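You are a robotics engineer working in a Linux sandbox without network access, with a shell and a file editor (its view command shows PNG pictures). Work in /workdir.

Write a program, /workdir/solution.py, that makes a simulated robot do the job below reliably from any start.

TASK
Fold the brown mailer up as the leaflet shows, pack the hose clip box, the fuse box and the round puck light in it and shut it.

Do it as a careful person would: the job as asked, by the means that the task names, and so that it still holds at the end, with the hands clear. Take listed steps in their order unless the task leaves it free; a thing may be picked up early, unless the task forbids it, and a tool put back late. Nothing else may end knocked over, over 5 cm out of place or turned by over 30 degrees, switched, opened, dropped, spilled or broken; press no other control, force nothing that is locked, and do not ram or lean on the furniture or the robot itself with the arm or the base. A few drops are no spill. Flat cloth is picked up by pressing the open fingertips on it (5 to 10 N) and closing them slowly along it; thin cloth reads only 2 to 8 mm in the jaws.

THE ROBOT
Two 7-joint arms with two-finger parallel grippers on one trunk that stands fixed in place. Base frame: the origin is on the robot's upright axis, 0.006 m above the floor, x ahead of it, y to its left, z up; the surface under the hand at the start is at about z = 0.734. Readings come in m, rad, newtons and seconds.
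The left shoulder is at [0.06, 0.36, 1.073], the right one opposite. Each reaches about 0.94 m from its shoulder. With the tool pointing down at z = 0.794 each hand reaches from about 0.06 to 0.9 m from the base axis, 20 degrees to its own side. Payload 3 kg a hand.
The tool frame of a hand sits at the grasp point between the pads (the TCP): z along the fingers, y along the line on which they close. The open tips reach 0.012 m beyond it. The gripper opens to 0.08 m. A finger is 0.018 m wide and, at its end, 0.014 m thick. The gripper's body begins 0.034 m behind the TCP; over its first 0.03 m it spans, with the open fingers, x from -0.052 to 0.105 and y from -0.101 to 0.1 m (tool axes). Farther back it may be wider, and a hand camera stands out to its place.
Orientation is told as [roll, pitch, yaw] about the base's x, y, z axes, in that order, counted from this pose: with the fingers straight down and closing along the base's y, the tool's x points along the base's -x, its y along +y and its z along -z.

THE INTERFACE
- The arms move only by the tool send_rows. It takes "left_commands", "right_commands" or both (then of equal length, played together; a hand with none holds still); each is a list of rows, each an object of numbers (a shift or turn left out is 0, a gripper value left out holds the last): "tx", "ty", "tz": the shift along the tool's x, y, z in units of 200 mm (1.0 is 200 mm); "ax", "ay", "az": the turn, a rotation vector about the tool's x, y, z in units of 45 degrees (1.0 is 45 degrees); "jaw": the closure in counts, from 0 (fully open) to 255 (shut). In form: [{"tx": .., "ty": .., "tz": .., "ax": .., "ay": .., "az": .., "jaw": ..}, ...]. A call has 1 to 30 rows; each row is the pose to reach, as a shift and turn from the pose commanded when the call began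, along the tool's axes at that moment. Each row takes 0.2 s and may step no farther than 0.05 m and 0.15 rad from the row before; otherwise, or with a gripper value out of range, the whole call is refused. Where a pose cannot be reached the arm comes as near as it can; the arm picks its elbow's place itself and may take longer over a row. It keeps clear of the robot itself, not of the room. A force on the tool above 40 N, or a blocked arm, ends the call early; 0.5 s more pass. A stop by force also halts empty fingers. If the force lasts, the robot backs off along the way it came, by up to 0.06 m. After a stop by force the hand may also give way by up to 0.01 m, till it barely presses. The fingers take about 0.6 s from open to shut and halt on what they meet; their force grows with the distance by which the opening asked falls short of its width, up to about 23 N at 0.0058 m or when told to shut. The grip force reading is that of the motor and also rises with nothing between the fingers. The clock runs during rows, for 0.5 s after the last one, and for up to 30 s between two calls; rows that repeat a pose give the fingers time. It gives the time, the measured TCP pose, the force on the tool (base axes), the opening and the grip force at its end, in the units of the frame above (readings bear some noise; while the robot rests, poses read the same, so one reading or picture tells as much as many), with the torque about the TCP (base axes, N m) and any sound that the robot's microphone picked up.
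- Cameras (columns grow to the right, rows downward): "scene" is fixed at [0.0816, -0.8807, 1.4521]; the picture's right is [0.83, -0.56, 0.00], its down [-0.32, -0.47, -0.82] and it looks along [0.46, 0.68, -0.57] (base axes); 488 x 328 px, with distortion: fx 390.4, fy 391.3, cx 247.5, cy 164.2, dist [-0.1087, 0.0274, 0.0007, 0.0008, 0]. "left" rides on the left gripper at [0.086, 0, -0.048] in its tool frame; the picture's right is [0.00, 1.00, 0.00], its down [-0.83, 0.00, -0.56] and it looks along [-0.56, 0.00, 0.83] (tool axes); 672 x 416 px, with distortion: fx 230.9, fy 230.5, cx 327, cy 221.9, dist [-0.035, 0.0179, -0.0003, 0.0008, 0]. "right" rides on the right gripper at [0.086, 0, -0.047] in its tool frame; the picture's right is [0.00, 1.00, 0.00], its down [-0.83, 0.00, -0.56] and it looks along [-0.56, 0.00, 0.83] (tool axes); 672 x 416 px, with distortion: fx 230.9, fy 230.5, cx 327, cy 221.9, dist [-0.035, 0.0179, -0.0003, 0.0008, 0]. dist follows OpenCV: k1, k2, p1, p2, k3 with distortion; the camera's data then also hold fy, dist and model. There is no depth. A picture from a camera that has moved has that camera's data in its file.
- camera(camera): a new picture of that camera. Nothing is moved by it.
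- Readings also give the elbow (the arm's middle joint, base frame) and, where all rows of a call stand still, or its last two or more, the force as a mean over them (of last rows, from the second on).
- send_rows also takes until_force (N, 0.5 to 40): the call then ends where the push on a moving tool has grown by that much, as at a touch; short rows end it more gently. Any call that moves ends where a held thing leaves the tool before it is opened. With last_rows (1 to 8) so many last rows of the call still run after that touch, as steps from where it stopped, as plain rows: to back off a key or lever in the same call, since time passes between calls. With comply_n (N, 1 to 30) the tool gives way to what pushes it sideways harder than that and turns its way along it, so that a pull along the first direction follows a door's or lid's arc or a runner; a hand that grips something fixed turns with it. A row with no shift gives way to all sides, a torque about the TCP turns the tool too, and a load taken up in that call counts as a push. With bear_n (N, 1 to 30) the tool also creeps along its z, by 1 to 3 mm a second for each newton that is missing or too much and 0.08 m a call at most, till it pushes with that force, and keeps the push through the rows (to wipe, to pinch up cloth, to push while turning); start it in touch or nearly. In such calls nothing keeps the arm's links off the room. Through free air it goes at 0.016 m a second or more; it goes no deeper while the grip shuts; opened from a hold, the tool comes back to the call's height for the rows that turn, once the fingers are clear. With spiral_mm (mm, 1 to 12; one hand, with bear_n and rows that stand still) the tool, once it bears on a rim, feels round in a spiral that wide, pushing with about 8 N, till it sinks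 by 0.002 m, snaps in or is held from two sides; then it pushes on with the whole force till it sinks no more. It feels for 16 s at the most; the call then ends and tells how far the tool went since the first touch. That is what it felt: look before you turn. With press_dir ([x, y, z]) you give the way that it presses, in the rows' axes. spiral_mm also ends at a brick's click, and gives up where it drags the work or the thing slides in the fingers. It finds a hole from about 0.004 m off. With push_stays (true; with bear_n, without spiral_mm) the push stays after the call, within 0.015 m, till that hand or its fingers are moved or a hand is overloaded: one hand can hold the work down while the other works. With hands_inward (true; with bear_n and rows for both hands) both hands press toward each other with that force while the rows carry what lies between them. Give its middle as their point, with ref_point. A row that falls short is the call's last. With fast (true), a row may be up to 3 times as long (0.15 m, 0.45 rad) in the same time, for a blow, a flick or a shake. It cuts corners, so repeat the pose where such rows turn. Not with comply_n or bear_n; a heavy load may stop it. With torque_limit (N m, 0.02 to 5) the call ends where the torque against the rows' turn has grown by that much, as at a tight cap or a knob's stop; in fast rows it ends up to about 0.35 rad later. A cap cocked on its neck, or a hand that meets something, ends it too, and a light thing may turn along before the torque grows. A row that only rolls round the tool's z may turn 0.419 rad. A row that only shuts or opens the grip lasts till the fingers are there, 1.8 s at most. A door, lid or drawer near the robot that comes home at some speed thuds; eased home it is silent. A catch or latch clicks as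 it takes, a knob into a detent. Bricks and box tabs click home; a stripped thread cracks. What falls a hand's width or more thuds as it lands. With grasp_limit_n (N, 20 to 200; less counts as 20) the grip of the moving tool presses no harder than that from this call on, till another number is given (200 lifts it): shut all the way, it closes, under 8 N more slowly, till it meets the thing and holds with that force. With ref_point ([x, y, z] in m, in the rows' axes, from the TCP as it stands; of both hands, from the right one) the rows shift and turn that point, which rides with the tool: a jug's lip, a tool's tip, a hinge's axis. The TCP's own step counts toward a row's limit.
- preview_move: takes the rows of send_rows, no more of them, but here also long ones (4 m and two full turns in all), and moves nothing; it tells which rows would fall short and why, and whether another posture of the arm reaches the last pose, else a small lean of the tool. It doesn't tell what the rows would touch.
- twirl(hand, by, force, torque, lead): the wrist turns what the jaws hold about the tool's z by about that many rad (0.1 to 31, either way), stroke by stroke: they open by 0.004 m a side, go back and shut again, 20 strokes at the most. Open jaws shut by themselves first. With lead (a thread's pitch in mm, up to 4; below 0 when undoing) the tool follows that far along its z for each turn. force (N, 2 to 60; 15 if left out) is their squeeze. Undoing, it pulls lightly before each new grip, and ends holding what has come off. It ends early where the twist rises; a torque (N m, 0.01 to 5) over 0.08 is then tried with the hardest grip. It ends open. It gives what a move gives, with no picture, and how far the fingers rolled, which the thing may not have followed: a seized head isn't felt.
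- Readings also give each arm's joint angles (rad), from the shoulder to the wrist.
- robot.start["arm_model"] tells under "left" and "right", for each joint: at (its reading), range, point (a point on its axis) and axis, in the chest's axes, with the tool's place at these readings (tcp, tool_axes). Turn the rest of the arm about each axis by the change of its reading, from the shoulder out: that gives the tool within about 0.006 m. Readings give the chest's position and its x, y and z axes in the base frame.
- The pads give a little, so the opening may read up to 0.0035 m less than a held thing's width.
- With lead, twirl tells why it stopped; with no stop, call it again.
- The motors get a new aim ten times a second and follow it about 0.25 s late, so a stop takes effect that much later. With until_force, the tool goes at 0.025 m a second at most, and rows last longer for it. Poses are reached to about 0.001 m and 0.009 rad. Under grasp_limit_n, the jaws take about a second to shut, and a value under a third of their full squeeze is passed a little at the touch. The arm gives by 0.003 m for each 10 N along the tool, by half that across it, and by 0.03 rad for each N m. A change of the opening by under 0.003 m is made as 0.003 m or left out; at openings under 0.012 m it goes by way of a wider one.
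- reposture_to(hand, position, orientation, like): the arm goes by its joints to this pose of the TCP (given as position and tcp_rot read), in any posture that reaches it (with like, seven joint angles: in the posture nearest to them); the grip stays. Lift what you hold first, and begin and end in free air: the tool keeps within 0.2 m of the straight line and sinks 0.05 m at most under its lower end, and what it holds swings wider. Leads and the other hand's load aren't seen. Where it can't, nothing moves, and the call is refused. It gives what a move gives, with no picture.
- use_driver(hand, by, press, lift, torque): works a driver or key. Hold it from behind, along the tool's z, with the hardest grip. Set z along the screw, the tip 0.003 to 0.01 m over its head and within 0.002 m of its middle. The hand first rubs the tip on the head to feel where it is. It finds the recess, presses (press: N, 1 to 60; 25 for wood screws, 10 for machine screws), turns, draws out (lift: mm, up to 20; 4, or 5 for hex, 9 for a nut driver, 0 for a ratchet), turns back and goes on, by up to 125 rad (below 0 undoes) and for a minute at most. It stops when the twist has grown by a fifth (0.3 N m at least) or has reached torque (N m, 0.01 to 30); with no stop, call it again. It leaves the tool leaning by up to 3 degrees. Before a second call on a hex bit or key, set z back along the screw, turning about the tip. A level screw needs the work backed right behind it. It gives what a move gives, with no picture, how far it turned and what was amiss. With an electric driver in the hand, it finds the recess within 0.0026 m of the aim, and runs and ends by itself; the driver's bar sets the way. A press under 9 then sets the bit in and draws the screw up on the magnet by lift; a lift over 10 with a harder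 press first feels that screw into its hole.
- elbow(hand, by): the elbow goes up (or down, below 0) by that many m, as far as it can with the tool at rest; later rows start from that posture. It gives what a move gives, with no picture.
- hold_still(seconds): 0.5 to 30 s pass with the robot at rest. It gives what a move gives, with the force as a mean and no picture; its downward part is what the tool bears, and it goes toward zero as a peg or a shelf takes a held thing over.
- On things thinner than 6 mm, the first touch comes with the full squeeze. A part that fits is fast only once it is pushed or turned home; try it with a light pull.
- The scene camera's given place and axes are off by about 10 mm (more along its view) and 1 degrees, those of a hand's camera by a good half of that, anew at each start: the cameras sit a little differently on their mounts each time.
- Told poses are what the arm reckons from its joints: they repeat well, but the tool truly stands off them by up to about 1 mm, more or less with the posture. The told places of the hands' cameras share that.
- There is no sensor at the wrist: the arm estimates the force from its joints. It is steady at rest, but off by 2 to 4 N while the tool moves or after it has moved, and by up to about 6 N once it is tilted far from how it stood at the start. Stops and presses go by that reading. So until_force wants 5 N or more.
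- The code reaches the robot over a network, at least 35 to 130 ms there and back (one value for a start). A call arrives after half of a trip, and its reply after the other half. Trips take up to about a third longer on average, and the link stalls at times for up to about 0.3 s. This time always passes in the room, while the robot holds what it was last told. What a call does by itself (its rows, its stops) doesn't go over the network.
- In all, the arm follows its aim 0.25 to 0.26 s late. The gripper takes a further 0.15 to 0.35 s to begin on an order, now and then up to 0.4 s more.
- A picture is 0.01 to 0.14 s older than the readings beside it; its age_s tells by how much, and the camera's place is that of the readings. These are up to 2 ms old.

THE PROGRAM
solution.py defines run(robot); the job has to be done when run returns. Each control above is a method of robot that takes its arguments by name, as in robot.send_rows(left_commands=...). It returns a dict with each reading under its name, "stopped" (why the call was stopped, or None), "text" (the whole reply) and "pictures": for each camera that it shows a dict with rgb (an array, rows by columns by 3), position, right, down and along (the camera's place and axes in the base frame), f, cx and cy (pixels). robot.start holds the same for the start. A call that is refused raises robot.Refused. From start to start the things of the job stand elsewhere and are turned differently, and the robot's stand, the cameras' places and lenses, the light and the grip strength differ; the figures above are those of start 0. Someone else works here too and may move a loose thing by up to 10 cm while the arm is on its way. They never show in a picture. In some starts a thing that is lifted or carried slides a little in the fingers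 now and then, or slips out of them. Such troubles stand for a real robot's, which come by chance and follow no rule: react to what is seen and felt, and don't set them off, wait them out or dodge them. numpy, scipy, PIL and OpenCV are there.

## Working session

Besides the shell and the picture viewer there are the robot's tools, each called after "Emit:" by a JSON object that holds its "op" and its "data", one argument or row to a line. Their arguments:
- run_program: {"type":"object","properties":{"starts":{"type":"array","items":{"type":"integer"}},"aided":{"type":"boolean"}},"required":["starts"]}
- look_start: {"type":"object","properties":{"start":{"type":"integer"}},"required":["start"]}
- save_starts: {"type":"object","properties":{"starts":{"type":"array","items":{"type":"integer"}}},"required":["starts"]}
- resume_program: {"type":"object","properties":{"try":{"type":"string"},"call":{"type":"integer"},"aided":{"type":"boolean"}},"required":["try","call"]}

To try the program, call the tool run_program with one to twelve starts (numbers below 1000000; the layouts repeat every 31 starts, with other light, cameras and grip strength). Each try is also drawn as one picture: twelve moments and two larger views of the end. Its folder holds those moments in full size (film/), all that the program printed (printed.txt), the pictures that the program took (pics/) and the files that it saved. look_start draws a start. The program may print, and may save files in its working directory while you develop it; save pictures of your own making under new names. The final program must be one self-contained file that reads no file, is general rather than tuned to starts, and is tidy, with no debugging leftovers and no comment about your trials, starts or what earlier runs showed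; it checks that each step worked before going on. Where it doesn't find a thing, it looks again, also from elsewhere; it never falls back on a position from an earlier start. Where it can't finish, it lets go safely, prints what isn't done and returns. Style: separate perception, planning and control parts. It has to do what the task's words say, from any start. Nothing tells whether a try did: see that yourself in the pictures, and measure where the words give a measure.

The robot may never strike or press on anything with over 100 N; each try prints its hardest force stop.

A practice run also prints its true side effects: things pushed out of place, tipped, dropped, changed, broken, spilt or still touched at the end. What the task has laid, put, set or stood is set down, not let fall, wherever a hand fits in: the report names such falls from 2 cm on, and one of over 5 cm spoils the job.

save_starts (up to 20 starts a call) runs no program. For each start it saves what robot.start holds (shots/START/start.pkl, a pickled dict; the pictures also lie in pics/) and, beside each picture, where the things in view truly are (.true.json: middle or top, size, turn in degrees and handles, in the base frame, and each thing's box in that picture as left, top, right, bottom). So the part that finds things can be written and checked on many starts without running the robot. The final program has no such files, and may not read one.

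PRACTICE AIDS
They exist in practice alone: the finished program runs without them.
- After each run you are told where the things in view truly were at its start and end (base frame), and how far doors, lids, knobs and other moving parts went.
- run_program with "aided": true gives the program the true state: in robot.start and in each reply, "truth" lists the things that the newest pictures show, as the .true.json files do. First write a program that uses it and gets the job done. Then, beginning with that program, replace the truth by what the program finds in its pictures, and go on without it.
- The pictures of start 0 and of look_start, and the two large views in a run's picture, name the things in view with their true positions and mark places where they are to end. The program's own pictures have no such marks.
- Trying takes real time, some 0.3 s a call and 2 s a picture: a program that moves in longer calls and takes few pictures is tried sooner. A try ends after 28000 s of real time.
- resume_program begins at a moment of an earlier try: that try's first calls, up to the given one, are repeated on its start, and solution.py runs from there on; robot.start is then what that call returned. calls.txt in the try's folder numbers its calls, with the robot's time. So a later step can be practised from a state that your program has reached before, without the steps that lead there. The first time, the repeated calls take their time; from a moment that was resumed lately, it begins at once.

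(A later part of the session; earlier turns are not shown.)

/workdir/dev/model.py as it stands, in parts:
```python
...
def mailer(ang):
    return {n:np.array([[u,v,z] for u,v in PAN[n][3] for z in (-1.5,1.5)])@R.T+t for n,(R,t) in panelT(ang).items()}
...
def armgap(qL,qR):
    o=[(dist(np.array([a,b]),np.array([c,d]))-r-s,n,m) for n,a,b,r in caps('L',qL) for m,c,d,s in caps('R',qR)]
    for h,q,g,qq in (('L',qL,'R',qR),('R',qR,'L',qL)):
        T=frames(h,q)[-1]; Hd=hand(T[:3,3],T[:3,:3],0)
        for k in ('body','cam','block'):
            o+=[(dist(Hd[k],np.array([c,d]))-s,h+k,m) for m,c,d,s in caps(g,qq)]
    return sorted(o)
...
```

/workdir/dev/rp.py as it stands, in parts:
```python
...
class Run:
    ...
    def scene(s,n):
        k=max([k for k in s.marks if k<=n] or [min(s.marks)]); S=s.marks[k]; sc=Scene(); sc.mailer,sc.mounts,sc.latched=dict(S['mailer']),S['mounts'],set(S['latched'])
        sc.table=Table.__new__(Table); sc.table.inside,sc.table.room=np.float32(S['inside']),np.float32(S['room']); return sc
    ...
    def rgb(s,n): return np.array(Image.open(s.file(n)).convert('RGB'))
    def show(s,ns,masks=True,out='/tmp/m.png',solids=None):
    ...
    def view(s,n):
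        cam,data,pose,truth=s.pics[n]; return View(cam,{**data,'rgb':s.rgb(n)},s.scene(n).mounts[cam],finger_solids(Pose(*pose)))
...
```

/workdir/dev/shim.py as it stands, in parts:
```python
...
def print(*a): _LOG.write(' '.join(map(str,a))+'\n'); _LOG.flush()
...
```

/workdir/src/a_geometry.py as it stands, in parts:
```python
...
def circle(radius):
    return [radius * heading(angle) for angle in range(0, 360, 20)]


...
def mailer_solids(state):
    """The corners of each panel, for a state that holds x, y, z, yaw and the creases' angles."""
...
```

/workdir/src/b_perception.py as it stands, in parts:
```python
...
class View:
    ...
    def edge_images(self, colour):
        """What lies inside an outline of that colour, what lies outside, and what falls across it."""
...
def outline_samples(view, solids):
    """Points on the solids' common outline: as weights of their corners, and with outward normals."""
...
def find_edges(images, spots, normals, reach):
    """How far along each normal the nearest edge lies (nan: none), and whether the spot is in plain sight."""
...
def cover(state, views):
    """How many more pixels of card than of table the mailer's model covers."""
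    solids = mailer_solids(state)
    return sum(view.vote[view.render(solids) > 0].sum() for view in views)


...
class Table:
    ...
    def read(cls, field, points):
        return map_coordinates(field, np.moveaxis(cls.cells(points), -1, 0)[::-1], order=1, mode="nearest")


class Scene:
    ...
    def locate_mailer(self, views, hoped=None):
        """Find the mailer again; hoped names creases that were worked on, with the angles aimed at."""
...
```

```bash
cd /workdir && grep -E "SEE" runs/063_start0/out.txt | tail -4 | cut -c1-200; grep SEE runs/063_start3/out.txt | tail -1;  grep SEE runs/063_start4/out.txt | tail -1; echo; sed -n '/== 9/,/== 12/p' runs/063_start3/out.txt | cut -c1-170
```

```text
  [507] SEE2  [512.1  -7.3  90.1] |M -1 0 -0 y-0| 175/0.99 tuck=51(51) Lt=83(88) Rfe=85(90)
  [530] SEE2  [511.6  -7.2  90. ] |M -1 1 -0 y0| 158/0.90 lid=82(91) tuck=90(88) Lt=83(88) Rfe=85(90)
  [553] SEE2  [511.7  -6.9  89.9] |M -1 1 -0 y0| 159/0.89 lid=79(92) tuck=91(88) Lt=83(88) Rfe=85(90)
  [576] SEE2  [512.3  -6.9  90. ] |M -0 0 -0 y0| 157/0.90 lid=78(92) tuck=91(88) Lt=83(88) Rfe=85(90)
  [644] SEE2  [510.7   3.   90.1] |M 0 -0 -0 y-0| 162/0.98 lid=87(91) tuck=93(88) Lt=82(88)
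  [604] SEE2  [513.3   2.1  89.2] |M -0 0 -1 y-0| 167/0.97 lid=86(91) tuck=97(88) Lt=83(88) Lw=102(94) Rt=80(88)

== 9 pack the hose clip box @428
  [428] THING blue 3 [ 180.9 -315.7    3. ] true [ 182.3 -316.4    9.3] 0
[433] pick+6.approach R(183 -318 119.2) F(-2 0 1) g79.7 |M -1 -0 -0 y-0|
[435] pick+11.travel R(182 -316 45.0) F(0 -0 -1) g70.5 |M -1 -0 -0 y-0|
[436] pick+12.creep R(183 -316 22.3) F(-1 -2 1) g70.5 |M -1 -0 -0 y-0|
[437] pick+13.set_gap R(183 -316 22.4) F(-1 -2 1) g44.9 |M -1 -0 -0 y-0|
[438] carry+1.follow R(73 -324 70.9) F(0 -3 -1) g44.9 |M -1 -0 -0 y-0|
[439] carry+1.follow R(27 -293 85.8) F(1 -0 -0) g26.9 |M -1 -0 -0 y-0| stopped in row 4 (right hand): the held thing left the tool
While trying to pack the hose clip box: the hose clip box slipped from the fingers
  [445] SEE2  [533.6   5.   -2.7] |M -1 -0 -0 y-0| 260/1.00 Lt=83(88) Rt=83(88)
  [445] THING blue 3 [  47.5 -307.1    3. ] true [  49.3 -308.     9.3] 0
[448] pick+6.approach R(47 -309 119.1) F(-1 -0 1) g80.0 |M -1 -0 -0 y-0|
[450] pick+11.travel R(48 -308 44.9) F(-1 -0 -2) g69.7 |M -1 -0 -0 y-0|
[451] pick+12.creep R(49 -308 22.7) F(-2 -2 2) g69.7 |M -1 -0 -0 y-0|
[452] pick+13.set_gap R(49 -308 22.6) F(-2 -2 2) g44.9 |M -1 -0 -0 y-0|
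[453] carry+1.follow R(5 -279 69.6) F(-1 -2 -0) g44.9 |M -1 -0 -0 y-0|
[454] carry+1.follow R(-39 -249 105.8) F(1 -2 -3) g44.9 |M -1 -0 -0 y-0|
  [455] SEE1  [533.1   4.5  -2.9] |M -0 0 -0 y-0| 70/1.00
  [456] SEAT [ 1.2  1.5 -0.3] [-0.2 -0.1 -1. ] 0
[457] carry+1.follow R(-7 -42 110.8) F(0 -2 0) g44.9 |M 0 0 2 y-0 t2|
[458] pack+25.follow R(-1 -47 30.8) F(-0 -0 1) g44.9 |M 0 0 -0 y-0| lid=2
[459] pack+26.follow R(-0 -46 30.9) F(-1 -1 1) g52.9 |M 1 0 -0 y-0|
[460] pack+27.travel R(-13 -42 129.5) F(-2 -1 -2) g52.9 |M 1 0 -0 y-0| lid=4 tuck=17
[461] pack+28.travel R(-48 -43 169.9) F(1 -1 -1) g52.9 |M 1 0 -0 y-0|
  [467] SEE2  [535.2   5.5  -3.1] |M -0 -1 -0 y0| 262/1.00 Lt=83(88)
  [467] THING blue 3 [ -0.9 -51.9   3. ] true [ -1.4 -51.7  12.3] 0
== 10 pack the round puck light @467
  [467] THING white 3 [190.8 378.8   3. ] true [195.2 384.6   8.3] 0
[471] pick+6.approach L(194 383 120.3) F(0 -2 0) g79.7 |M -0 -1 -0 y0|
[473] pick+11.travel L(193 385 45.2) F(-1 -2 0) g79.7 |M -0 -1 -0 y0|
[474] pick+12.creep L(195 386 28.0) F(1 -1 0) g79.7 |M -0 -1 -0 y0| stopped in row 5 (left hand): TOUCH
While trying to pack the round puck light: the left hand met something
  [480] SEE2  [535.2   5.5  -3. ] |M -0 -0 -0 y0| 265/1.00 Lt=83(88)
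  [480] THING white 3 [229.2 447.9   3. ] true [233.1 455.5   8.3] 0
[483] pick+6.approach L(232 451 118.6) F(-0 -2 0) g79.7 |M -0 -0 -0 y0|
[485] pick+11.travel L(232 456 44.4) F(-0 -2 1) g79.7 |M -0 -0 -0 y0|
[486] pick+12.creep L(232 456 21.6) F(-0 -1 0) g79.7 |M -0 -0 -0 y0|
[487] pick+13.set_gap L(232 456 21.8) F(-0 -1 0) g53.3 |M -0 -0 -0 y0|
[488] carry+1.follow L(95 354 69.5) F(-0 -1 -0) g53.3 |M -0 -0 -0 y0|
[489] carry+1.follow L(-41 251 104.7) F(-0 -1 -0) g53.3 |M -0 -0 -0 y0|
  [490] SEE1  [534.8   5.5  -3.2] |M 0 -0 -0 y0| 65/1.00
[491] carry+1.follow L(-9 41 109.5) F(1 0 0) g53.3 |M -0 -0 -0 y0|
[492] pack+25.follow L(0 46 32.5) F(1 -2 1) g53.3 |M -0 -0 1 y0 t1|
[493] pack+26.follow L(-0 44 32.5) F(2 -1 2) g63.3 |M -0 -0 -0 y0| lid=2
[494] pack+27.travel L(-13 42 129.8) F(1 -2 -0) g63.3 |M -0 -0 -0 y0| lid=4
[495] pack+28.travel L(-48 41 169.6) F(-0 -2 -0) g63.3 |M -0 -0 -0 y0|
  [501] SEE2  [535.2   5.4  -3.1] |M -0 -0 -0 y0| 265/1.00 Lt=83(88) Rt=83(88)
  [501] THING white 3 [-0.9 49.3  3. ] true [ 2.  50.8 11.3] 0
== 11 pack the fuse box @501
  [501] THING red 3 [-99.1 428.1   3. ] true [-98.8 430.9   8.3] 0
[504] pick+6.approach L(-102 430 118.7) F(0 -1 1) g80.0 |M -0 -0 -0 y0|
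[506] pick+11.travel L(-98 430 45.3) F(0 -2 0) g68.0 |M -0 -0 -0 y0|
[507] pick+12.creep L(-99 430 21.9) F(1 -0 2) g65.0 |M -0 -0 -0 y0|
[508] pick+13.set_gap L(-99 430 21.9) F(1 -0 2) g40.7 |M -0 -0 -0 y0|
[509] carry+1.follow L(-69 340 70.0) F(-0 -1 2) g40.7 |M -0 -0 -0 y0|
[510] carry+1.follow L(-40 250 105.3) F(1 -0 0) g40.7 |M -0 -0 -0 y0|
  [511] SEE1  [535.1   5.8  -3.1] |M -0 -1 -0 y0| 65/1.00
  [512] SEAT [ 2.3  2.7 -1.1] [-0.3  0.7 -1. ] 0
[513] carry+1.follow L(-7 -3 109.5) F(-1 -1 -0) g40.7 |M -0 -0 -0 y0|
[514] pack+25.follow L(-1 -3 37.9) F(0 -1 1) g40.7 |M 1 -0 -0 y0| the left wrist leant on something, up to 5 N
[515] pack+26.follow L(-1 -3 38.2) F(0 -1 0) g48.8 |M 1 -0 -0 y0|
[516] pack+27.travel L(-13 -2 129.7) F(1 -0 -1) g48.8 |M 1 -0 -0 y0|
[517] pack+28.travel L(-48 -2 170.7) F(0 -2 0) g48.8 |M 1 -0 -0 y0|
  [523] SEE2  [535.8   5.3  -3.1] |M 0 -0 -0 y0| 264/1.00 Lt=83(88) Rt=83(88)
  [523] THING red 3 [-0.9 -3.4  3. ] true [-1.7 -2.4 11.3] 0
== 12 fold the left wing @523
```

```bash
cd /workdir && grep -B9 -A3 "LIMIT" runs/063_start10/out.txt | cut -c1-170; grep -m2 -B6 "no longer" runs/063_start10/out.txt | cut -c1-170; echo; grep -E "^SURVEY" runs/063_start6/out.txt | sed 's/.*sites//'; grep -m1 -B8 -A3 "fell short" runs/063_start6/out.txt | cut -c1-170
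```

```text
[67] pin+4.feel_level R(32 -68 17.4) F(-1 2 1) g79.5 |M 1 -0 0 y-0| stopped in row 9 (right hand): TOUCH
[68] pin+5.bear_down R(32 -68 17.0) F(-6 -2 19) g79.2 |M 1 -0 0 y-0|
  [69] SEE1  [481.   19.5  -2. ] |M 0 0 0 y-0| 95/0.98
[70] raise_front_wall+3.approach L(-196 -20 43.0) F(-1 -0 1) g80.1 |M 2 -0 0 y-0|
[71] raise_front_wall+4.creep L(-195 -20 16.8) F(1 -0 -1) g80.1 |M 2 -0 0 y-0|
[72] raise_front_wall+5.find_table L(-195 -20 12.0) F(0 -1 1) g80.1 |M 2 -0 0 y-0| stopped in row 9 (left hand): TOUCH
[73] raise_front_wall+7.follow L(-182 -20 12.4) F(-9 1 0) g79.0 |M 4 0 0 y-0|
[74] raise_front_wall+8.follow L(-179 -19 63.1) F(1 1 0) g80.1 |M 5 1 0 y-0| F=14
[75] raise_front_wall+9.follow L(-182 93 13.7) F(0 0 0) g80.1 |M 5 1 0 y-0|
[76] raise_front_wall+10.follow L(-163 95 47.5) F(-2 1 -1) g79.8 |M 13 0 4 y-2 t4| B=4 F=24 stopped in row 9 (right hand): LIMIT 40 N
While trying to raise the front wall: stopped in row 9 (right hand): the force on the tool passed its limit at 40 N (the readings are from after the stop); the commanded 
  [85] SEE2  [492.7  20.3  -4.4] |M 0 -0 0 y0| 289/0.99 F=15(24)
[88] pin+2.approach R(31 -69 50.9) F(-2 1 -2) g79.5 |M 0 -0 0 y0| B=-0 F=15
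[98] raise_front_wall+11.wait L(-72 91 45.9) F(-6 1 6) g79.5 R(35 -67 17.0) F(-4 -1 19) g79.2 |M 4 1 0 y-1| F=142 Lfe=-14 Rfe=-14
[99] raise_front_wall+12.follow L(-150 110 130.2) F(0 -1 -1) g80.1 |M 4 1 0 y-1| F=83 Lfe=-1 Rfe=-1
  [108] SEE2  [495.7  21.5  -5.1] |M 0 -0 0 y0| 279/0.98 F=83(83)
== 1 ease the tuck's crease @108
[111] pick+6.approach L(-128 293 119.9) F(-1 -0 -1) g80.1 |M 0 -0 0 y0|
  [112] THING white 0 None true [-126.5  294.4    8.7] 0
While making room: the round puck light is no longer where it was
  [118] SEE2  [495.7  21.4  -5.1] |M 0 -0 0 y0| 283/0.99
[120] pick+6.approach L(-128 293 119.7) F(1 1 0) g80.1 |M 0 -0 0 y0|
  [121] THING white 0 None true [-126.4  294.5    8.7] 0
While making room: the round puck light is no longer where it was

 [460.  20.   0.] [440.  40.   0.] [540.  20.   0.] [490.  20.   5.] [510.   0.   0.] [510. -10.  90.]
[362] roll_side+10.follow R(-32 -301 12.9) F(-2 2 -0) g65.8 |M 0 1 -1 y-0| Ri=12 Rt=-0
[363] roll_side+11.follow R(-31 -248 68.4) F(0 -1 1) g65.5 |M 0 1 -1 y-0| Ri=56 Rt=14
[364] roll_side+12.follow R(-12 -214 65.6) F(-1 -1 -1) g65.6 |M 2 2 -1 y2| Ri=92 Rt=10
[365] roll_side+13.follow R(-13 -85 84.8) F(-3 1 -1) g65.8 |M 0 1 -1 y-0| Rt=0
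[366] roll_side+14.creep R(-12 -90 42.2) F(-1 3 -0) g29.7 |M 0 1 -1 y-0| Ri=46
[367] roll_side+15.follow R(-13 -98 43.1) F(-2 1 -1) g13.8 |M 0 1 -1 y-0|
[368] latch+4.follow R(-13 -99 42.0) F(-2 1 -1) g37.7 |M 0 0 -1 y-0|
[369] latch+5.bear R(-11 -98 15.3) F(-10 -4 22) g37.7 |M 1 0 -1 y-0|
While trying to roll in the right wall: a hand fell short of its aim
  [379] SEE2  [497.5  19.2   7.8] |M -0 -0 -1 y0| 257/0.98 Rfe=78(-1) Ro=-2 Rt=20(0) Ri=27(46)
[382] grip_card+1.approach L(-67 16 95.2) F(1 0 -0) g50.0 |M -0 -0 -1 y0| B=91 tuck=18
[383] grip_card+2.creep L(-66 25 53.7) F(0 -0 0) g50.0 |M -0 -0 -1 y0|
```

```bash
cd /workdir && for d in runs/05[13]_* runs/063_*; do echo "$(basename $d) $(grep -E "raise_front_wall\+(5|7|8|10)\." $d/out.txt | head -4 | sed -E 's/.*follow [LR]\(([-0-9]+) [^)]*\) (F\([^)]*\)) g[0-9.]+/\1 \2/; s/.*find_table.* g[0-9.]+//; s/stopped.*TOUCH//; s/[LR]fe=[-0-9]*//g' | tr '\n' ' ')"; done | cut -c1-220
```

```text
051_start3 
051_start8  |M -0 -1 -0 y0|  -184 F(-16 2 6) |M 1 -1 -0 y0| -178 F(2 -0 0) |M 2 0 -0 y-1| F=15 -74 F(-10 1 12) |M 3 0 -0 y-1| F=142   
053_start0  |M -0 -1 -0 y-0|  -183 F(-8 1 3) |M 2 0 -0 y-0| -180 F(1 0 -0) |M 3 0 -0 y-0| F=14 -73 F(-6 -2 10) |M 5 0 -0 y-1| F=140   
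053_start1  |M 1 0 -0 y0|  -183 F(-13 3 4) |M 2 0 -0 y0| -178 F(0 -0 -0) |M 3 0 -0 y0| F=14 -72 F(-6 -1 12) |M 5 1 -0 y-1| F=140   
053_start2  |M 0 -1 -1 y-0|  -183 F(-12 1 2) |M 1 -0 -1 y-0| -178 F(-0 -1 0) |M 2 -0 -1 y-0| F=15 -73 F(-10 -1 6) |M 3 -0 -1 y-0| F=141   
053_start3  |M 0 0 -0 y-0|  |M -0 0 -0 y0| 
053_start4  |M 0 0 -1 y0|  -184 F(-15 3 5) |M 2 0 -1 y-1| -179 F(-1 1 0) |M 3 0 -1 y-1| F=15 -73 F(-8 0 7) |M 4 1 -1 y-1| F=141   
053_start5  |M 0 -1 -0 y0|  -183 F(-12 2 6) |M 1 -1 -0 y0| -179 F(0 -1 1) |M 2 0 -0 y-1| F=14 -73 F(-6 -3 9) |M 4 1 -0 y-1| F=140   
053_start6  |M -0 -1 -1 y0|  -185 F(-12 2 2) |M -0 -1 -1 y0| -179 F(-0 -1 0) |M 2 -1 -1 y0| F=15 -74 F(-8 2 8) |M 3 0 -1 y-1| F=141   
053_start7  |M 2 0 1 y0|  -183 F(-9 0 2) |M 2 0 1 y0| -179 F(-1 1 1) |M 2 1 1 y-1| F=14 -73 F(-7 1 10) |M 4 1 1 y-1| F=140   
063_start0  |M 1 0 -0 y0|  -182 F(-8 2 2) |M 3 0 -0 y-1| -179 F(1 -0 1) |M 4 0 -0 y-1| F=14 -72 F(-3 -1 10) |M 6 1 -0 y-2| F=140   
063_start10  |M 2 -0 0 y-0|  -182 F(-9 1 0) |M 4 0 0 y-0| -179 F(1 1 0) |M 5 1 0 y-0| F=14 -163 F(-2 1 -1) |M 13 0 4 y-2 t4| B=4 F=24 stopped in row 9 (right hand): LIMIT 40 N 
063_start11 
063_start3  |M 1 1 -0 y0|  -182 F(-10 1 3) |M 2 1 -0 y0| -179 F(0 -2 0) |M 4 1 -0 y0| F=14 -71 F(-3 -2 11) |M 6 1 -0 y-1| F=138   
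063_start4  |M 0 0 -1 y0|  -183 F(-12 2 1) |M 3 0 -1 y-1| -178 F(1 0 -0) |M 4 1 -1 y-1| F=14 -145 F(-3 2 -2) |M 11 1 2 y-3 t3| B=3 F=50 stopped in row 13 (right hand): LIMIT 40 N 
063_start6  |M 1 -1 -1 y-0|  -182 F(-8 2 5) |M 3 0 -1 y-0| -178 F(1 -1 -0) |M 5 0 -1 y-0| F=14 -72 F(-4 -2 9) |M 8 0 -1 y-1| F=138   
```

```bash
cd /workdir && cat dev/rp.py && cat > /tmp/t.py <<'E'
exec(open('/workdir/dev/rp.py').read())
import glob
ims=[]
for run,n in (('063_start10',112),('063_start0',529),('063_start0',530)):
    v=Run(run).view(n); ims.append(np.uint8(v.rgb.clip(0,255))[::-1,::-1])
v=Run('063_start10').view(112); ims.append(np.uint8(np.dstack([v.masks['white'],v.masks['teal'],v.masks['card']])*255)[::-1,::-1])
cv2.imwrite('/tmp/m.png',np.vstack([np.hstack([ims[0],ims[3]]),np.hstack(ims[1:3])])[...,::-1])
E
python3 /tmp/t.py
```

```text
"""load a run's pictures as Views"""
import sys,glob,pickle,numpy as np,cv2
from PIL import Image
exec(''.join(open(f).read() for f in sorted(glob.glob('/workdir/src/*.py'))))
np.set_printoptions(precision=1,suppress=True,linewidth=200)
class Run:
    def __init__(s,name):
        s.d=glob.glob(f'/workdir/runs/{name}')[0]; s.L=pickle.load(open(s.d+'/log.pkl','rb')); s.pics=s.L['pics']; s.marks=s.L['marks']
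    def scene(s,n):
        k=max([k for k in s.marks if k<=n] or [min(s.marks)]); S=s.marks[k]; sc=Scene(); sc.mailer,sc.mounts,sc.latched=dict(S['mailer']),S['mounts'],set(S['latched'])
        sc.table=Table.__new__(Table); sc.table.inside,sc.table.room=np.float32(S['inside']),np.float32(S['room']); return sc
    def file(s,n): return sorted(glob.glob(s.d+'/pics/*.png'),key=lambda f:int(f.split('/')[-1].split('_')[0]))[sorted(s.pics).index(n)-len(s.pics)]
    def rgb(s,n): return np.array(Image.open(s.file(n)).convert('RGB'))
    def show(s,ns,masks=True,out='/tmp/m.png',solids=None):
        rows=[]
        for n in ns:
            v=s.view(n); im=s.rgb(n)
            if solids is not None:
                d=s.pics[n][1]; K=np.array([[d['f'],0,d['cx']],[0,d['fy'],d['cy']],[0,0,1]]); im=cv2.undistort(im,K,np.array(d['dist']))
                for so in solids: cv2.polylines(im,[cv2.convexHull(np.int32(v.project(so)[0]))],True,(255,255,0),1)
            m=v.masks; k=np.uint8(np.clip(np.dstack([m['red']*255+m['card']*140+m['white']*255,m['table']*90+m['teal']*40+m['card']*90+m['white']*255,m['blue']*255+m['white']*255]),0,255))
            rows.append(np.vstack([im,k]) if masks else im)
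        while len(rows)%2 and len(rows)>1: rows.append(rows[0]*0)
        Image.fromarray(np.vstack([np.hstack(rows[i:i+2]) for i in range(0,len(rows),2)])).save(out)
    def view(s,n):
        cam,data,pose,truth=s.pics[n]; return View(cam,{**data,'rgb':s.rgb(n)},s.scene(n).mounts[cam],finger_solids(Pose(*pose)))
    def truth(s,n): return s.pics[n][3]
```

View /tmp/m.png

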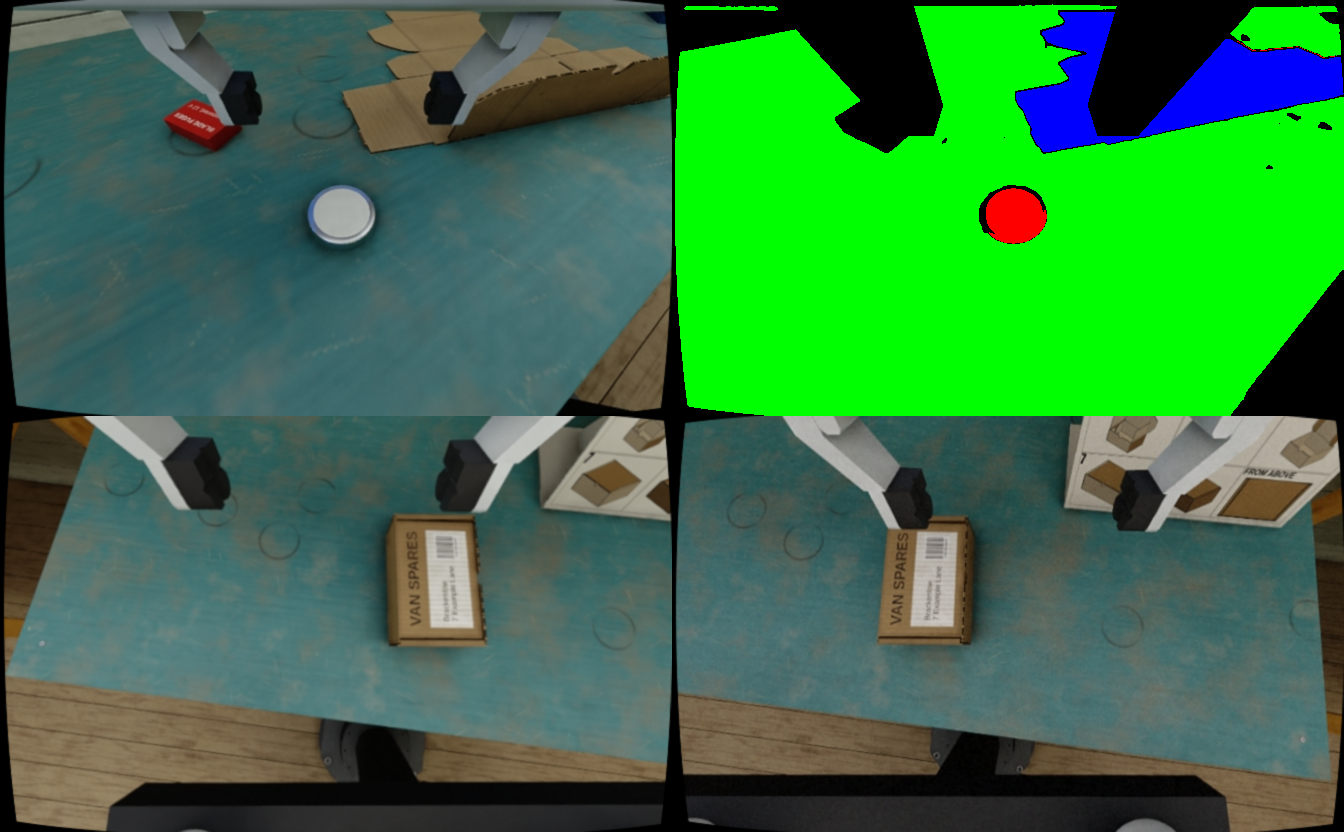

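```bash
cd /workdir && cat > /tmp/t.py <<'E'
exec(open('/workdir/dev/rp.py').read())
r=Run('063_start0'); f=[f for f in r.L['fits'] if f[0]==530][0]
sc=r.scene(530); sc.mailer=dict(f[2]); V=[r.view(529),r.view(530)]; sc.locate_mailer(V,f[3]); print({k:round(v,1) for k,v in sc.mailer.items()})
ims=[]
for v in V:
    so=mailer_solids(sc.mailer); w,sp,no=outline_samples(v,so); fo,kn=find_edges(v.edge_images('card'),sp,no,5)
    c=np.int32(sp.mean(0))-(70,85); K=4
    im=np.uint8(v.rgb.clip(0,255))[c[1]:c[1]+170,c[0]:c[0]+140]; im=cv2.resize(im,None,fx=K,fy=K,interpolation=cv2.INTER_CUBIC)
    for p,n,d in zip(sp,no,fo):
        cv2.circle(im,tuple(np.int32((p-c+.5)*K)),1,(255,255,0),-1)
        if d==d: cv2.circle(im,tuple(np.int32((p+n*d-c+.5)*K)),1,(255,0,0),-1)
    ims.append(im)
cv2.imwrite('/tmp/m.png',np.hstack(ims)[...,::-1])
E
python3 /tmp/t.py
```

```text
{'front wall': np.float64(89.2), 'back wall': np.float64(90.8), 'lid': np.float64(82.0), 'tuck': np.float64(90.3), 'left front ear': np.float64(85.8), 'left back ear': np.float64(86.1), 'left outer wall': np.float64(89.4), 'left wall top': np.float64(82.6), 'left inner wall': np.float64(91.0), 'left wing': np.float64(94.6), 'right front ear': np.float64(85.0), 'right back ear': np.float64(85.7), 'right outer wall': np.float64(89.3), 'right wall top': np.float64(83.9), 'right inner wall': np.float64(91.0), 'right wing': np.float64(96.4), 'z': np.float64(733.8), 'x': np.float64(511.6), 'y': np.float64(-7.2), 'yaw': np.float64(90.0)}
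```

View /tmp/m.png

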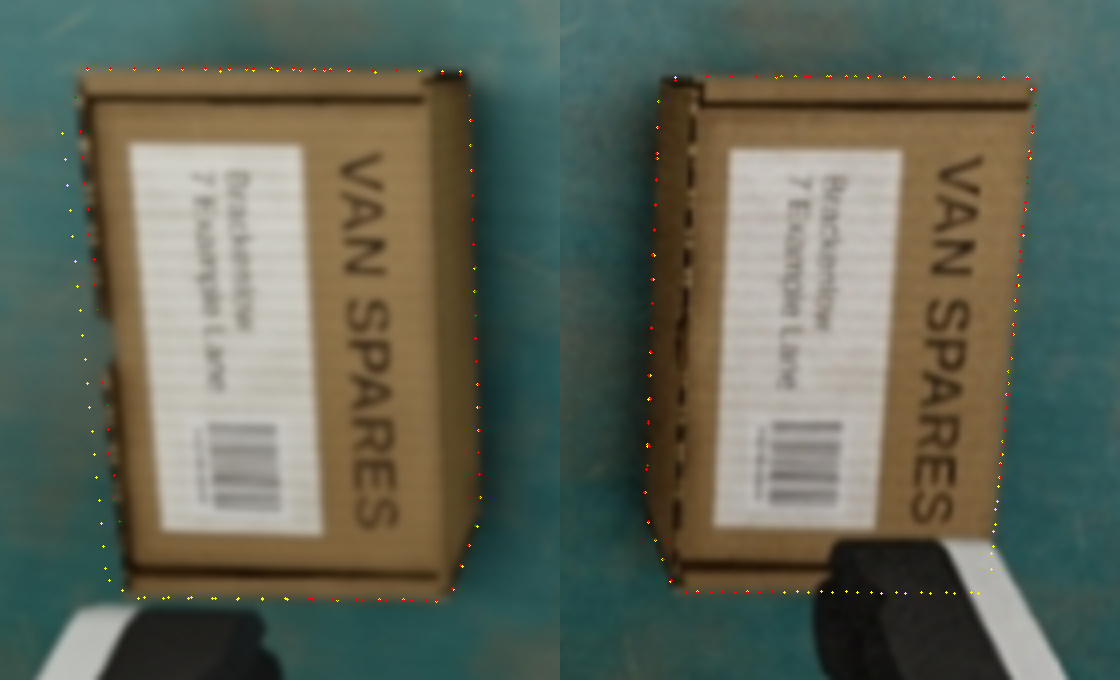

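```bash
cd /workdir && cat > /tmp/t.py <<'E'
exec(open('/workdir/dev/rp.py').read())
r=Run('063_start0'); f=[f for f in r.L['fits'] if f[0]==530][0]
fe=find_edges
def find_edges(i,sp,no,reach):
    o=fe(i,sp,no,reach); k=no[:,0]<-0.9
    if i[0].sum()==V[0].masks['card'].sum(): print(reach,o[0][k])
    return o
fo=fit_outline
def fit_outline(s,g,*a,**k): print(g['lid'],g['tuck'],k['prior']['lid']); return fo(s,g,*a,**k)
sc=r.scene(530); sc.mailer=dict(f[2]); V=[r.view(529),r.view(530)]; sc.locate_mailer(V,f[3])
v=V[0]; y=240; 
for x in range(172,196,2): print(x,v.rgb[y,x],int(v.masks['card'][y,x]),int(v.masks['table'][y,x]))
E
python3 /tmp/t.py
```

```text
90 90 90
16 [-1.  -1.6 -1.  -1.1 -0.9 -0.7 -1.3 -0.1 -0.7 -3.6 -3.9  0.1 -0.3  0.7  0.3  0.5  0.9  0.3  0.6  nan  nan]
12 [ 0.5  nan -6.1 -5.9 -5.6 -5.9 -5.5 -6.3 -5.8 -6.1 -9.3 -9.  -5.4 -5.2 -5.7 -5.1 -5.6 -5.3 -5.9  nan  nan  1.8]
8 [ 0.  -0.6  0.1 -0.6  0.2 -0.1 -0.5  0.  -0.7 -3.6 -4.   nan -0.2  0.1 -0.5 -0.1 -0.1 -0.3 -0.7  nan  nan]
5 [ 0.5  nan -5.2  nan -5.2 -5.2 -4.7  nan -5.   nan  nan  nan -4.7 -4.8 -5.  -4.6  nan -4.5  nan  nan  nan]
3 [ 0.1 -0.7  0.  -0.5  0.  -0.1 -0.5  0.  -0.7  nan  nan  nan -0.2  0.3 -0.2 -0.2 -0.2 -0.2 -0.6  nan  nan]
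3 [0.2 nan nan nan nan nan nan nan nan nan nan nan nan nan nan nan nan nan nan nan nan]
172 [ 76.8 103.5  95.4] 0 1
174 [ 77.2 102.3  94.4] 0 1
176 [ 77.  101.9  93.9] 0 1
178 [ 76.2 101.4  93. ] 0 1
180 [ 77.8 101.4  92.7] 0 1
182 [ 79.6 102.2  93.9] 0 1
184 [ 78.8 101.8  93. ] 0 1
186 [77.3 99.  90.6] 0 1
188 [75.  89.8 79.3] 0 1
190 [54.4 52.5 38. ] 0 0
192 [53.5 38.2 18.5] 1 0
194 [97.8 75.6 46.1] 1 0
```

```bash
cd /workdir && sed -n '/== 6/,/== 7/p' runs/063_start6/out.txt | cut -c1-200 | tail -22; python3 - <<'E'
exec(open('/workdir/dev/rp.py').read())
r=Run('063_start6')
for e in r.L['log']:
    if e['n'] in (318,319): print(e['left_joint angles'],e['left_elbow'],e['left_position'],e['right_joint angles'],e['right_elbow'],e['right_position'])
f=[f for f in r.L['fits'] if f[0]>320][0]; ns=[n for n in sorted(r.pics) if n<=f[0]][-4:]; print(ns)
g=[f for f in r.L['fits'] if f[0]>320][1]; V=[r.view(n) for n in ns]
for a in (0,30,60,78,88): print(a,[cover({**g[2],'right front ear':a},[v]) for v in V])
r.show(ns,masks=False,solids=mailer_solids(g[2]))
E
```

```text
[296] grip_card+2.creep L(-70 25 53.2) F(1 -0 1) g49.6 |M -1 -0 -1 y-0|
[297] grip_card+3.set_gap L(-70 25 53.4) F(1 -1 1) g2.9 |M -1 -1 5 y1 t5|
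  [298] SEE1  [541.7  22.3   0.9] |M 0 -3 5 y0 t5| 53/0.93
[299] grip_front_wall+5.follow L(-64 25 53.8) F(0 -1 1) g2.9 |M -0 -1 -1 y-0|
[300] slide_by_wall+7.play L(-119 20 53.9) F(0 -0 2) g2.9 |M -53 0 -1 y5|
[301] slide_by_wall+10.set_gap L(-119 20 53.8) F(1 -0 2) g44.5 |M -52 0 -1 y5|
[302] slide_by_wall+11.travel L(-149 17 133.8) F(1 -0 1) g44.5 |M -52 0 -1 y5|
  [308] SEE2  [490.6  20.    5. ] |M 0 -0 -1 y-0| 297/0.99
[311] grip_card+1.approach L(-64 91 93.5) F(-1 -1 -1) g49.6 |M 0 -0 -1 y-0|
[312] grip_card+2.creep L(-64 78 54.9) F(-1 -0 1) g49.6 |M 0 -0 -1 y-0|
[313] grip_card+3.set_gap L(-64 78 54.9) F(-1 -0 1) g2.9 |M -1 -1 -1 y-0|
  [314] SEE1  [490.2  19.9   4.7] |M -0 -1 -1 y0| 66/1.00
[315] grip_front_wall+5.follow L(-64 78 54.9) F(-1 -0 1) g2.9 |M -1 -1 -1 y-0|
[316] fold_ears+3.bear_down L(-64 78 54.7) F(-2 -1 15) g2.9 |M -1 -1 -1 y-0|
[317] fold_ears+9.approach R(49 -208 27.6) F(1 2 -2) g63.8 |M -1 -1 -1 y-0|
[318] fold_ears+10.creep R(51 -158 27.8) F(-2 1 -2) g63.8 |M 1 -0 0 y-0|
[319] fold_ears+11.follow R(26 -57 60.6) F(-3 2 -2) g25.9 |M 1 -0 -1 y-0| Rbe=139 lid=4 stopped in row 22 (left hand): the arm was blocked (arm near the other arm)
While trying to fold in the right ears: stopped in row 22 (left hand): the arm was blocked (arm near the other arm); the commanded pose is now the measured one
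[320] withdraw+7.rise R(25 -57 60.9) F(-3 2 -2) g25.9 |M 1 -0 -1 y-0| stopped in row 1 (left hand): the arm was blocked (arm near the other arm)
While withdrawing: stopped in row 1 (left hand): the arm was blocked (arm near the other arm); the commanded pose is now the measured one
  [333] SEE4  [503.9  45.9  12. ] |M -1 0 -1 y-0| 452/0.94 B=89(88) Rfe=78(-1) Rbe=87(139)
== 7 set the back wall upright @333
[0.253, 0.344, 0.45, 2.541, 1.171, 0.113, -1.976] [0.222, 0.2809, 1.3451] [0.4203, 0.0922, 0.7984] [0.178, 0.555, 0.222, 2.206, 0.909, 0.391, -2.248] [0.288, -0.3, 1.2989] [0.5555, -0.1332, 0.7719]
[0.253, 0.344, 0.452, 2.541, 1.173, 0.112, -1.976] [0.222, 0.2809, 1.3451] [0.4203, 0.0923, 0.7982] [0.836, 0.496, -0.178, 2.339, 0.15, 0.007, 0.454] [0.2189, -0.2049, 1.3119] [0.5211, -0.0341, 0.8047]
[329, 330, 332, 333]
0 [np.float32(9818.0), np.float32(16810.0), np.float32(16791.0), np.float32(25648.0)]
30 [np.float32(9803.0), np.float32(16806.0), np.float32(16784.0), np.float32(25649.0)]
60 [np.float32(9805.0), np.float32(16806.0), np.float32(16784.0), np.float32(25649.0)]
78 [np.float32(9797.0), np.float32(16806.0), np.float32(16784.0), np.float32(25649.0)]
88 [np.float32(9792.0), np.float32(16806.0), np.float32(16784.0), np.float32(25649.0)]
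```

```bash
cd /workdir && cat dev/model.py | head -50; cat dev/dry2.py | head -70
```

```text
"""offline geometry: Franka arms, hands, mailer; mm"""
import numpy as np, math, cv2
from scipy.spatial.transform import Rotation as Rot
from scipy.spatial import ConvexHull
R0=np.diag([-1.,1,-1])
def rot(ax,d): return Rot.from_euler(ax,d,degrees=True).as_matrix()
def att(yaw=0,tu=0,tv=0): return Rot.from_rotvec(np.radians([tv,-tu,0])).as_matrix()@rot('z',yaw)@R0
DH=[(0,333,0),(0,0,-90),(0,316,90),(82.5,0,90),(-82.5,384,-90),(0,0,90),(88,0,90)]
def std(h,q):
    s=-1 if h=='L' else 1
    return np.array([s*q[0],q[1],s*q[2],-q[3],s*q[4],q[5]+math.pi/2*0+OFF6,s*q[6]])
OFF6=0
def frames(h,q):
    s=-1 if h=='L' else 1
    th=[s*q[0],q[1],s*q[2],-q[3],s*q[4],math.pi-q[5],s*q[6]]
    T=np.eye(4); T[:3,3]=[60,360 if h=='L' else -360,740]; out=[]
    for (a,d,al),t in zip(DH,th):
        ca,sa=math.cos(math.radians(al)),math.sin(math.radians(al)); c,s_=math.cos(t),math.sin(t)
        T=T@np.array([[c,-s_,0,a],[s_*ca,c*ca,-sa,-d*sa],[s_*sa,c*sa,ca,d*ca],[0,0,0,1]]); out.append(T)
    E=np.diag([-1.,-1,1,1]); E[2,3]=207; out.append(T@E)
    return out
LIM=np.array([[-2.86234,2.86234],[-1.72788,1.72788],[-2.86234,2.86234],[0.10472,3.03687],[-2.86234,2.86234],[-0.57596,3.12414],[-3.64774,2.07694]])
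QH=np.array([0.5,0.2,0,2.2,0,0.7,0.])
def ik(h,p,R,q0=None,q3=0.):
    best=None
    for q7 in ([0,-1.6,-3,1.5] if q0 is None else [None]):
        q=QH.copy() if q0 is None else np.array(q0,float)
        if q7 is not None: q[6]=q7
        for it in range(80):
            F=frames(h,q); T=F[-1]
            e=np.r_[(p-T[:3,3])/300,Rot.from_matrix(R@T[:3,:3].T).as_rotvec()]
            J=np.array([np.r_[np.cross(f[:3,2],T[:3,3]-f[:3,3])/300,f[:3,2]] for f in F[:7]]).T*np.array([1,1,1,-1,1,-1,1])*(np.array([-1,1,-1,1,-1,1,-1]) if h=='L' else 1)
            J,e2=(J,e) if q3 is None else (np.vstack([J,[0,0,.05,0,0,0,0]]),np.r_[e,.05*(q3-q[2])])
            dq=np.linalg.solve(J.T@J+1e-4*np.eye(7),J.T@e2); dq*=min(1,.4/np.abs(dq).max())
            q=np.clip(q+dq,LIM[:,0],LIM[:,1])
            if np.abs(dq).max()<1e-5: break
        err=np.linalg.norm(e)
        if best is None or err<best[1]-1e-4: best=(q,err)
    return best
CAPS=[('l3',2,(0,0,-220),(0,0,-70),60),('l4',3,(0,0,-60),(0,0,60),60),('l5a',4,(0,0,-310),(0,0,-210),58),('l5b',4,(0,80,-200),(0,80,-40),32),
      ('l56',4,(0,-10,0),(0,80,0),50),('l7',6,(0,0,-45),(0,0,70),46),('bump',7,(0,-30,-125),(0,-62,-125),28)]
def caps(h,q):
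    F=frames(h,q); return [(n,(F[i]@[*a,1])[:3],(F[i]@[*b,1])[:3],r) for n,i,a,b,r in CAPS]
def box(x,y,z): return np.array([[a,b,c] for a in x for b in y for c in z],float)
def hand(p,R,gap):
    g=gap/2; P={}
    for s,n in ((1,'+'),(-1,'-')):
        P['tip'+n]=box((-9,9),(s*g,s*(g+14)),(-6,12))
        P['fin'+n]=np.vstack([box((-9,9),(s*(g+4),s*(g+14)),(-6,)),box((-10.5,10.5),(s*g,s*(g+26)),(-34,))])
    P['body']=np.vstack([box((-17,17),(-97,97),(-34,)),box((-22,22),(-102,102),(-42,-98)),box((-31,31),(-35,35),(-70,-104))])
"""kinematic dry run of stages: dry2.py STEP x,y,yaw ..."""
import sys,glob,json,pickle; sys.path.insert(0,'/workdir/dev')
import model as K, numpy as np, math
from scipy.spatial.transform import Rotation as Rot
G={}; exec(compile(''.join(open(f).read() for f in sorted(glob.glob('/workdir/src/*.py'))),'sol','exec'),G); globals().update({k:v for k,v in G.items() if not k.startswith('__')})
N={'L':'left','R':'right'}
class Mock:
    class Refused(Exception): pass
    def __init__(s):
        s.P={h:(vec(500,280*g,1080),attitude(0,-20)) for h,g in (('L',1),('R',-1))}; s.q={h:K.ik(h,*s.P[h])[0] for h in 'LR'}; s.g={h:80 for h in 'LR'}; s.W={}; s.start=s.reply(); s.n=0; s.floor=740; s.shut=2.9
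    def reply(s,stop=None):
        r={'stopped':stop,'text':'','heard':'click'}
        for h,n in N.items(): r.update({n+'_position':list(s.P[h][0]/1000),n+'_tcp_rot':list(Rot.from_matrix(s.P[h][1]@K.R0).as_euler('xyz')),n+'_finger_gap':(s.g[h] or s.shut)/1000,n+'_joint angles':list(s.q[h]),n+'_wrist_force':[0,0,0]})
        return r
    def send_rows(s,**kw):
        s.n+=1; rows={h:kw[N[h]+'_commands'] for h in 'LR' if N[h]+'_commands' in kw}; P0=dict(s.P); stop=None; f=sys._getframe(1)
        while not isinstance(f.f_locals.get('self'),Job): f=f.f_back
        tag=f'{f.f_code.co_name}+{f.f_lineno-f.f_code.co_firstlineno}'
        def warn(k,v,txt):
            if k not in s.W or v<s.W[k][0]: s.W[k]=(v,txt+'@'+tag)
        n=len(next(iter(rows.values()))); last=None
        for i in range(n):
            for h,rr in rows.items():
                r=rr[i]; p,R=P0[h]; old=s.P[h]
                s.P[h]=(p+R@vec(r['tx'],r['ty'],r['tz'])*200,R@Rot.from_rotvec(vec(r['ax'],r['ay'],r['az'])*math.pi/4).as_matrix())
                if 'jaw' in r: s.g[h]=80*(1-r['jaw']/255)
                lo=min((P[:,2].min()-s.floor,k) for k,P in K.hand(*s.P[h],s.g[h]).items())
                if 'until_force' in kw and lo[0]<0: stop='as was asked'; s.P[h]=(s.P[h][0]-[0,0,lo[0]],s.P[h][1])
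                elif lo[0]<(-1 if lo[1][:3]=='tip' else 22 if lo[1][:3]!='fin' else 0): warn('table'+h,lo[0],f'{h}{lo[1]} z={lo[0]:.0f}')
            key=np.r_[[np.r_[s.P[h][0],200*s.P[h][1].ravel()] for h in 'LR']]
            if last is None or np.abs(key-last).max()>15 or i==n-1 or stop:
                last=key
                for h in rows:
                    s.q[h],e=K.ik(h,*s.P[h],s.q[h],None); m=np.minimum(s.q[h]-K.LIM[:,0],K.LIM[:,1]-s.q[h])
                    if e>0.004: warn('ik'+h,-e,f'{h} IK {e:.3f} j{m.argmin()+1}')
                    elif m.min()<0.06: warn('lim'+h,m.min(),f'{h} lim j{m.argmin()+1}')
                if np.linalg.norm(s.P['L'][0]-s.P['R'][0])<450:
                    g=K.armgap(s.q['L'],s.q['R'])[0]
                    if g[0]<35: warn('arm',g[0],f'arms {g[0]:.0f} {g[1]}-{g[2]}')
                    for a,b,d in K.near(K.hand(*s.P['L'],s.g['L']),K.hand(*s.P['R'],s.g['R']),12): warn('hand',d,f'hands {d} L{a}-R{b}')
            if stop: break
        return s.reply(stop)
    def hold_still(s,seconds): return s.reply()
    def reposture_to(s,hand,position,orientation,like):
        h=hand[0].upper(); s.q[h],e=K.ik(h,*s.P[h],like,None); return s.reply()
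def trial(k,x,y,yaw,to=None):
    R=Mock(); job=Job(R); sc=job.scene; sc.mailer={**dict.fromkeys(PANELS,0.),'x':x,'y':y,'yaw':yaw,'z':740}; steps=job.steps()
    for st in steps[:k]: sc.mailer.update(st.creases)
    if k>5: sc.latched.add(LEFT)
    job.view=lambda side:None; sc.locate_mailer=lambda *a,**k:True
    TH={HOSE_CLIPS:(480,-400,30),PUCK:(560,500,0),FUSES:(700,400,80)}
    sc.locate_thing=lambda t,*a:dict(zip(('x','y','yaw','z'),(*TH[t],740)))
    sc.table=Table.__new__(Table); sc.table.inside=sc.table.room=np.full(Table.GRID.shape[:2],300.)
    if 'pack' in steps[k].name: R.shut=[t for t in THINGS if t.name in steps[k].name][0].width
    job.look(); job.stand_by()
    if to: (job.slide_flat if k==0 else job.slide_by_wall)(plan_slide(sc.table,sc.mailer,vec(*to)))
    else: steps[k].act()
    job.look(); print(k,steps[k].name[:22],(x,y,yaw),to or '',R.n,'; '.join(v[1] for v in R.W.values()),flush=True)
if __name__=='__main__':
    for k in sys.argv[1].split(','):
        for a in sys.argv[2:]:
            v=[int(t) for t in a.split(',')]; trial(int(k),*v[:3],v[3:])
```

```bash
cd /workdir && sed -n '/def armgap/,/^def [a-z]*(/p' dev/model.py | head -12; cat > dev/gaps.py <<'E'
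import sys,glob,pickle; sys.path.insert(0,'/workdir/dev'); import model as K, numpy as np
np.set_printoptions(precision=2,suppress=True,linewidth=200)
for d in sorted(glob.glob('/workdir/runs/'+sys.argv[1])):
    L=pickle.load(open(d+'/log.pkl','rb')); M=L['marks']; W={}
    for e in L['log']:
        if np.linalg.norm(np.subtract(e['left_position'],e['right_position']))>0.35: continue
        st=M[max([k for k in M if k<e['n']] or [min(M)])]['step']; g=K.armgap(e['left_joint angles'],e['right_joint angles'])[0]
        if g[0]<W.get(st,(float(sys.argv[2]),))[0]: W[st]=(g[0],g[1:3],e['n'],np.array(e['left_joint angles'])[[0,2,4,5]],np.array(e['right_joint angles'])[[0,2,4,5]])
    for st,w in W.items(): print(d[14:],st,'%.0f'%w[0],*w[1:])
E
python3 dev/gaps.py '063*' 55
```

```text
def armgap(qL,qR):
    o=[(dist(np.array([a,b]),np.array([c,d]))-r-s,n,m) for n,a,b,r in caps('L',qL) for m,c,d,s in caps('R',qR)]
    for h,q,g,qq in (('L',qL,'R',qR),('R',qR,'L',qL)):
        T=frames(h,q)[-1]; Hd=hand(T[:3,3],T[:3,:3],0)
        for k in ('body','cam','block'):
            o+=[(dist(Hd[k],np.array([c,d]))-s,h+k,m) for m,c,d,s in caps(g,qq)]
    return sorted(o)
def draw(bodies,views=((180,20),(270,15),(180,89.9)),centre=(0,0,80),scale=0.8,size=(520,420),label=''):
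063_start0 6 40 ('l56', 'l56') 287 [0.24 0.31 1.09 0.25] [ 1.22 -0.43  0.54  0.07]
063_start0 12 33 ('Rbody', 'bump') 444 [ 1.09 -0.6  -0.33 -0.09] [0.09 0.4  0.55 0.62]
063_start0 14 43 ('Rbody', 'bump') 492 [ 0.41  0.45 -0.01  1.36] [-0.11  0.2   0.05  1.27]
063_start0 15 49 ('Rbody', 'l56') 560 [0.31 0.19 1.44 0.49] [-0.28  0.84 -0.33  0.43]
063_start3 6 50 ('Rbody', 'l7') 356 [0.28 0.35 0.84 0.21] [ 0.86 -0.25  0.22  0.02]
063_start3 12 31 ('Rbody', 'bump') 534 [ 1.04 -0.51 -0.35 -0.  ] [0.02 0.41 0.58 0.65]
063_start3 14 45 ('Rbody', 'bump') 582 [0.46 0.39 0.02 1.4 ] [-0.12  0.21  0.05  1.31]
063_start3 15 51 ('Rbody', 'l56') 605 [0.27 0.21 1.4  0.5 ] [-0.25  0.84 -0.27  0.47]
063_start4 6 33 ('l56', 'l56') 363 [0.02 0.27 1.   0.3 ] [ 1.29 -0.52  0.61  0.3 ]
063_start4 12 33 ('Rbody', 'bump') 516 [ 0.89 -0.43 -0.13 -0.16] [0.19 0.39 0.54 0.54]
063_start4 14 43 ('Rbody', 'bump') 566 [ 0.36  0.51 -0.03  1.36] [-0.08  0.18  0.04  1.26]
063_start4 15 52 ('Rbody', 'l56') 588 [0.28 0.2  1.41 0.51] [-0.19  0.76 -0.27  0.41]
063_start6 0 29 ('l56', 'l56') 55 [ 0.33  0.54 -0.94  0.31] [ 0.23  0.36 -0.08  0.79]
063_start6 6 52 ('l56', 'l56') 321 [0.25 0.46 1.19 0.1 ] [ 0.83 -0.18  0.15  0.01]
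```

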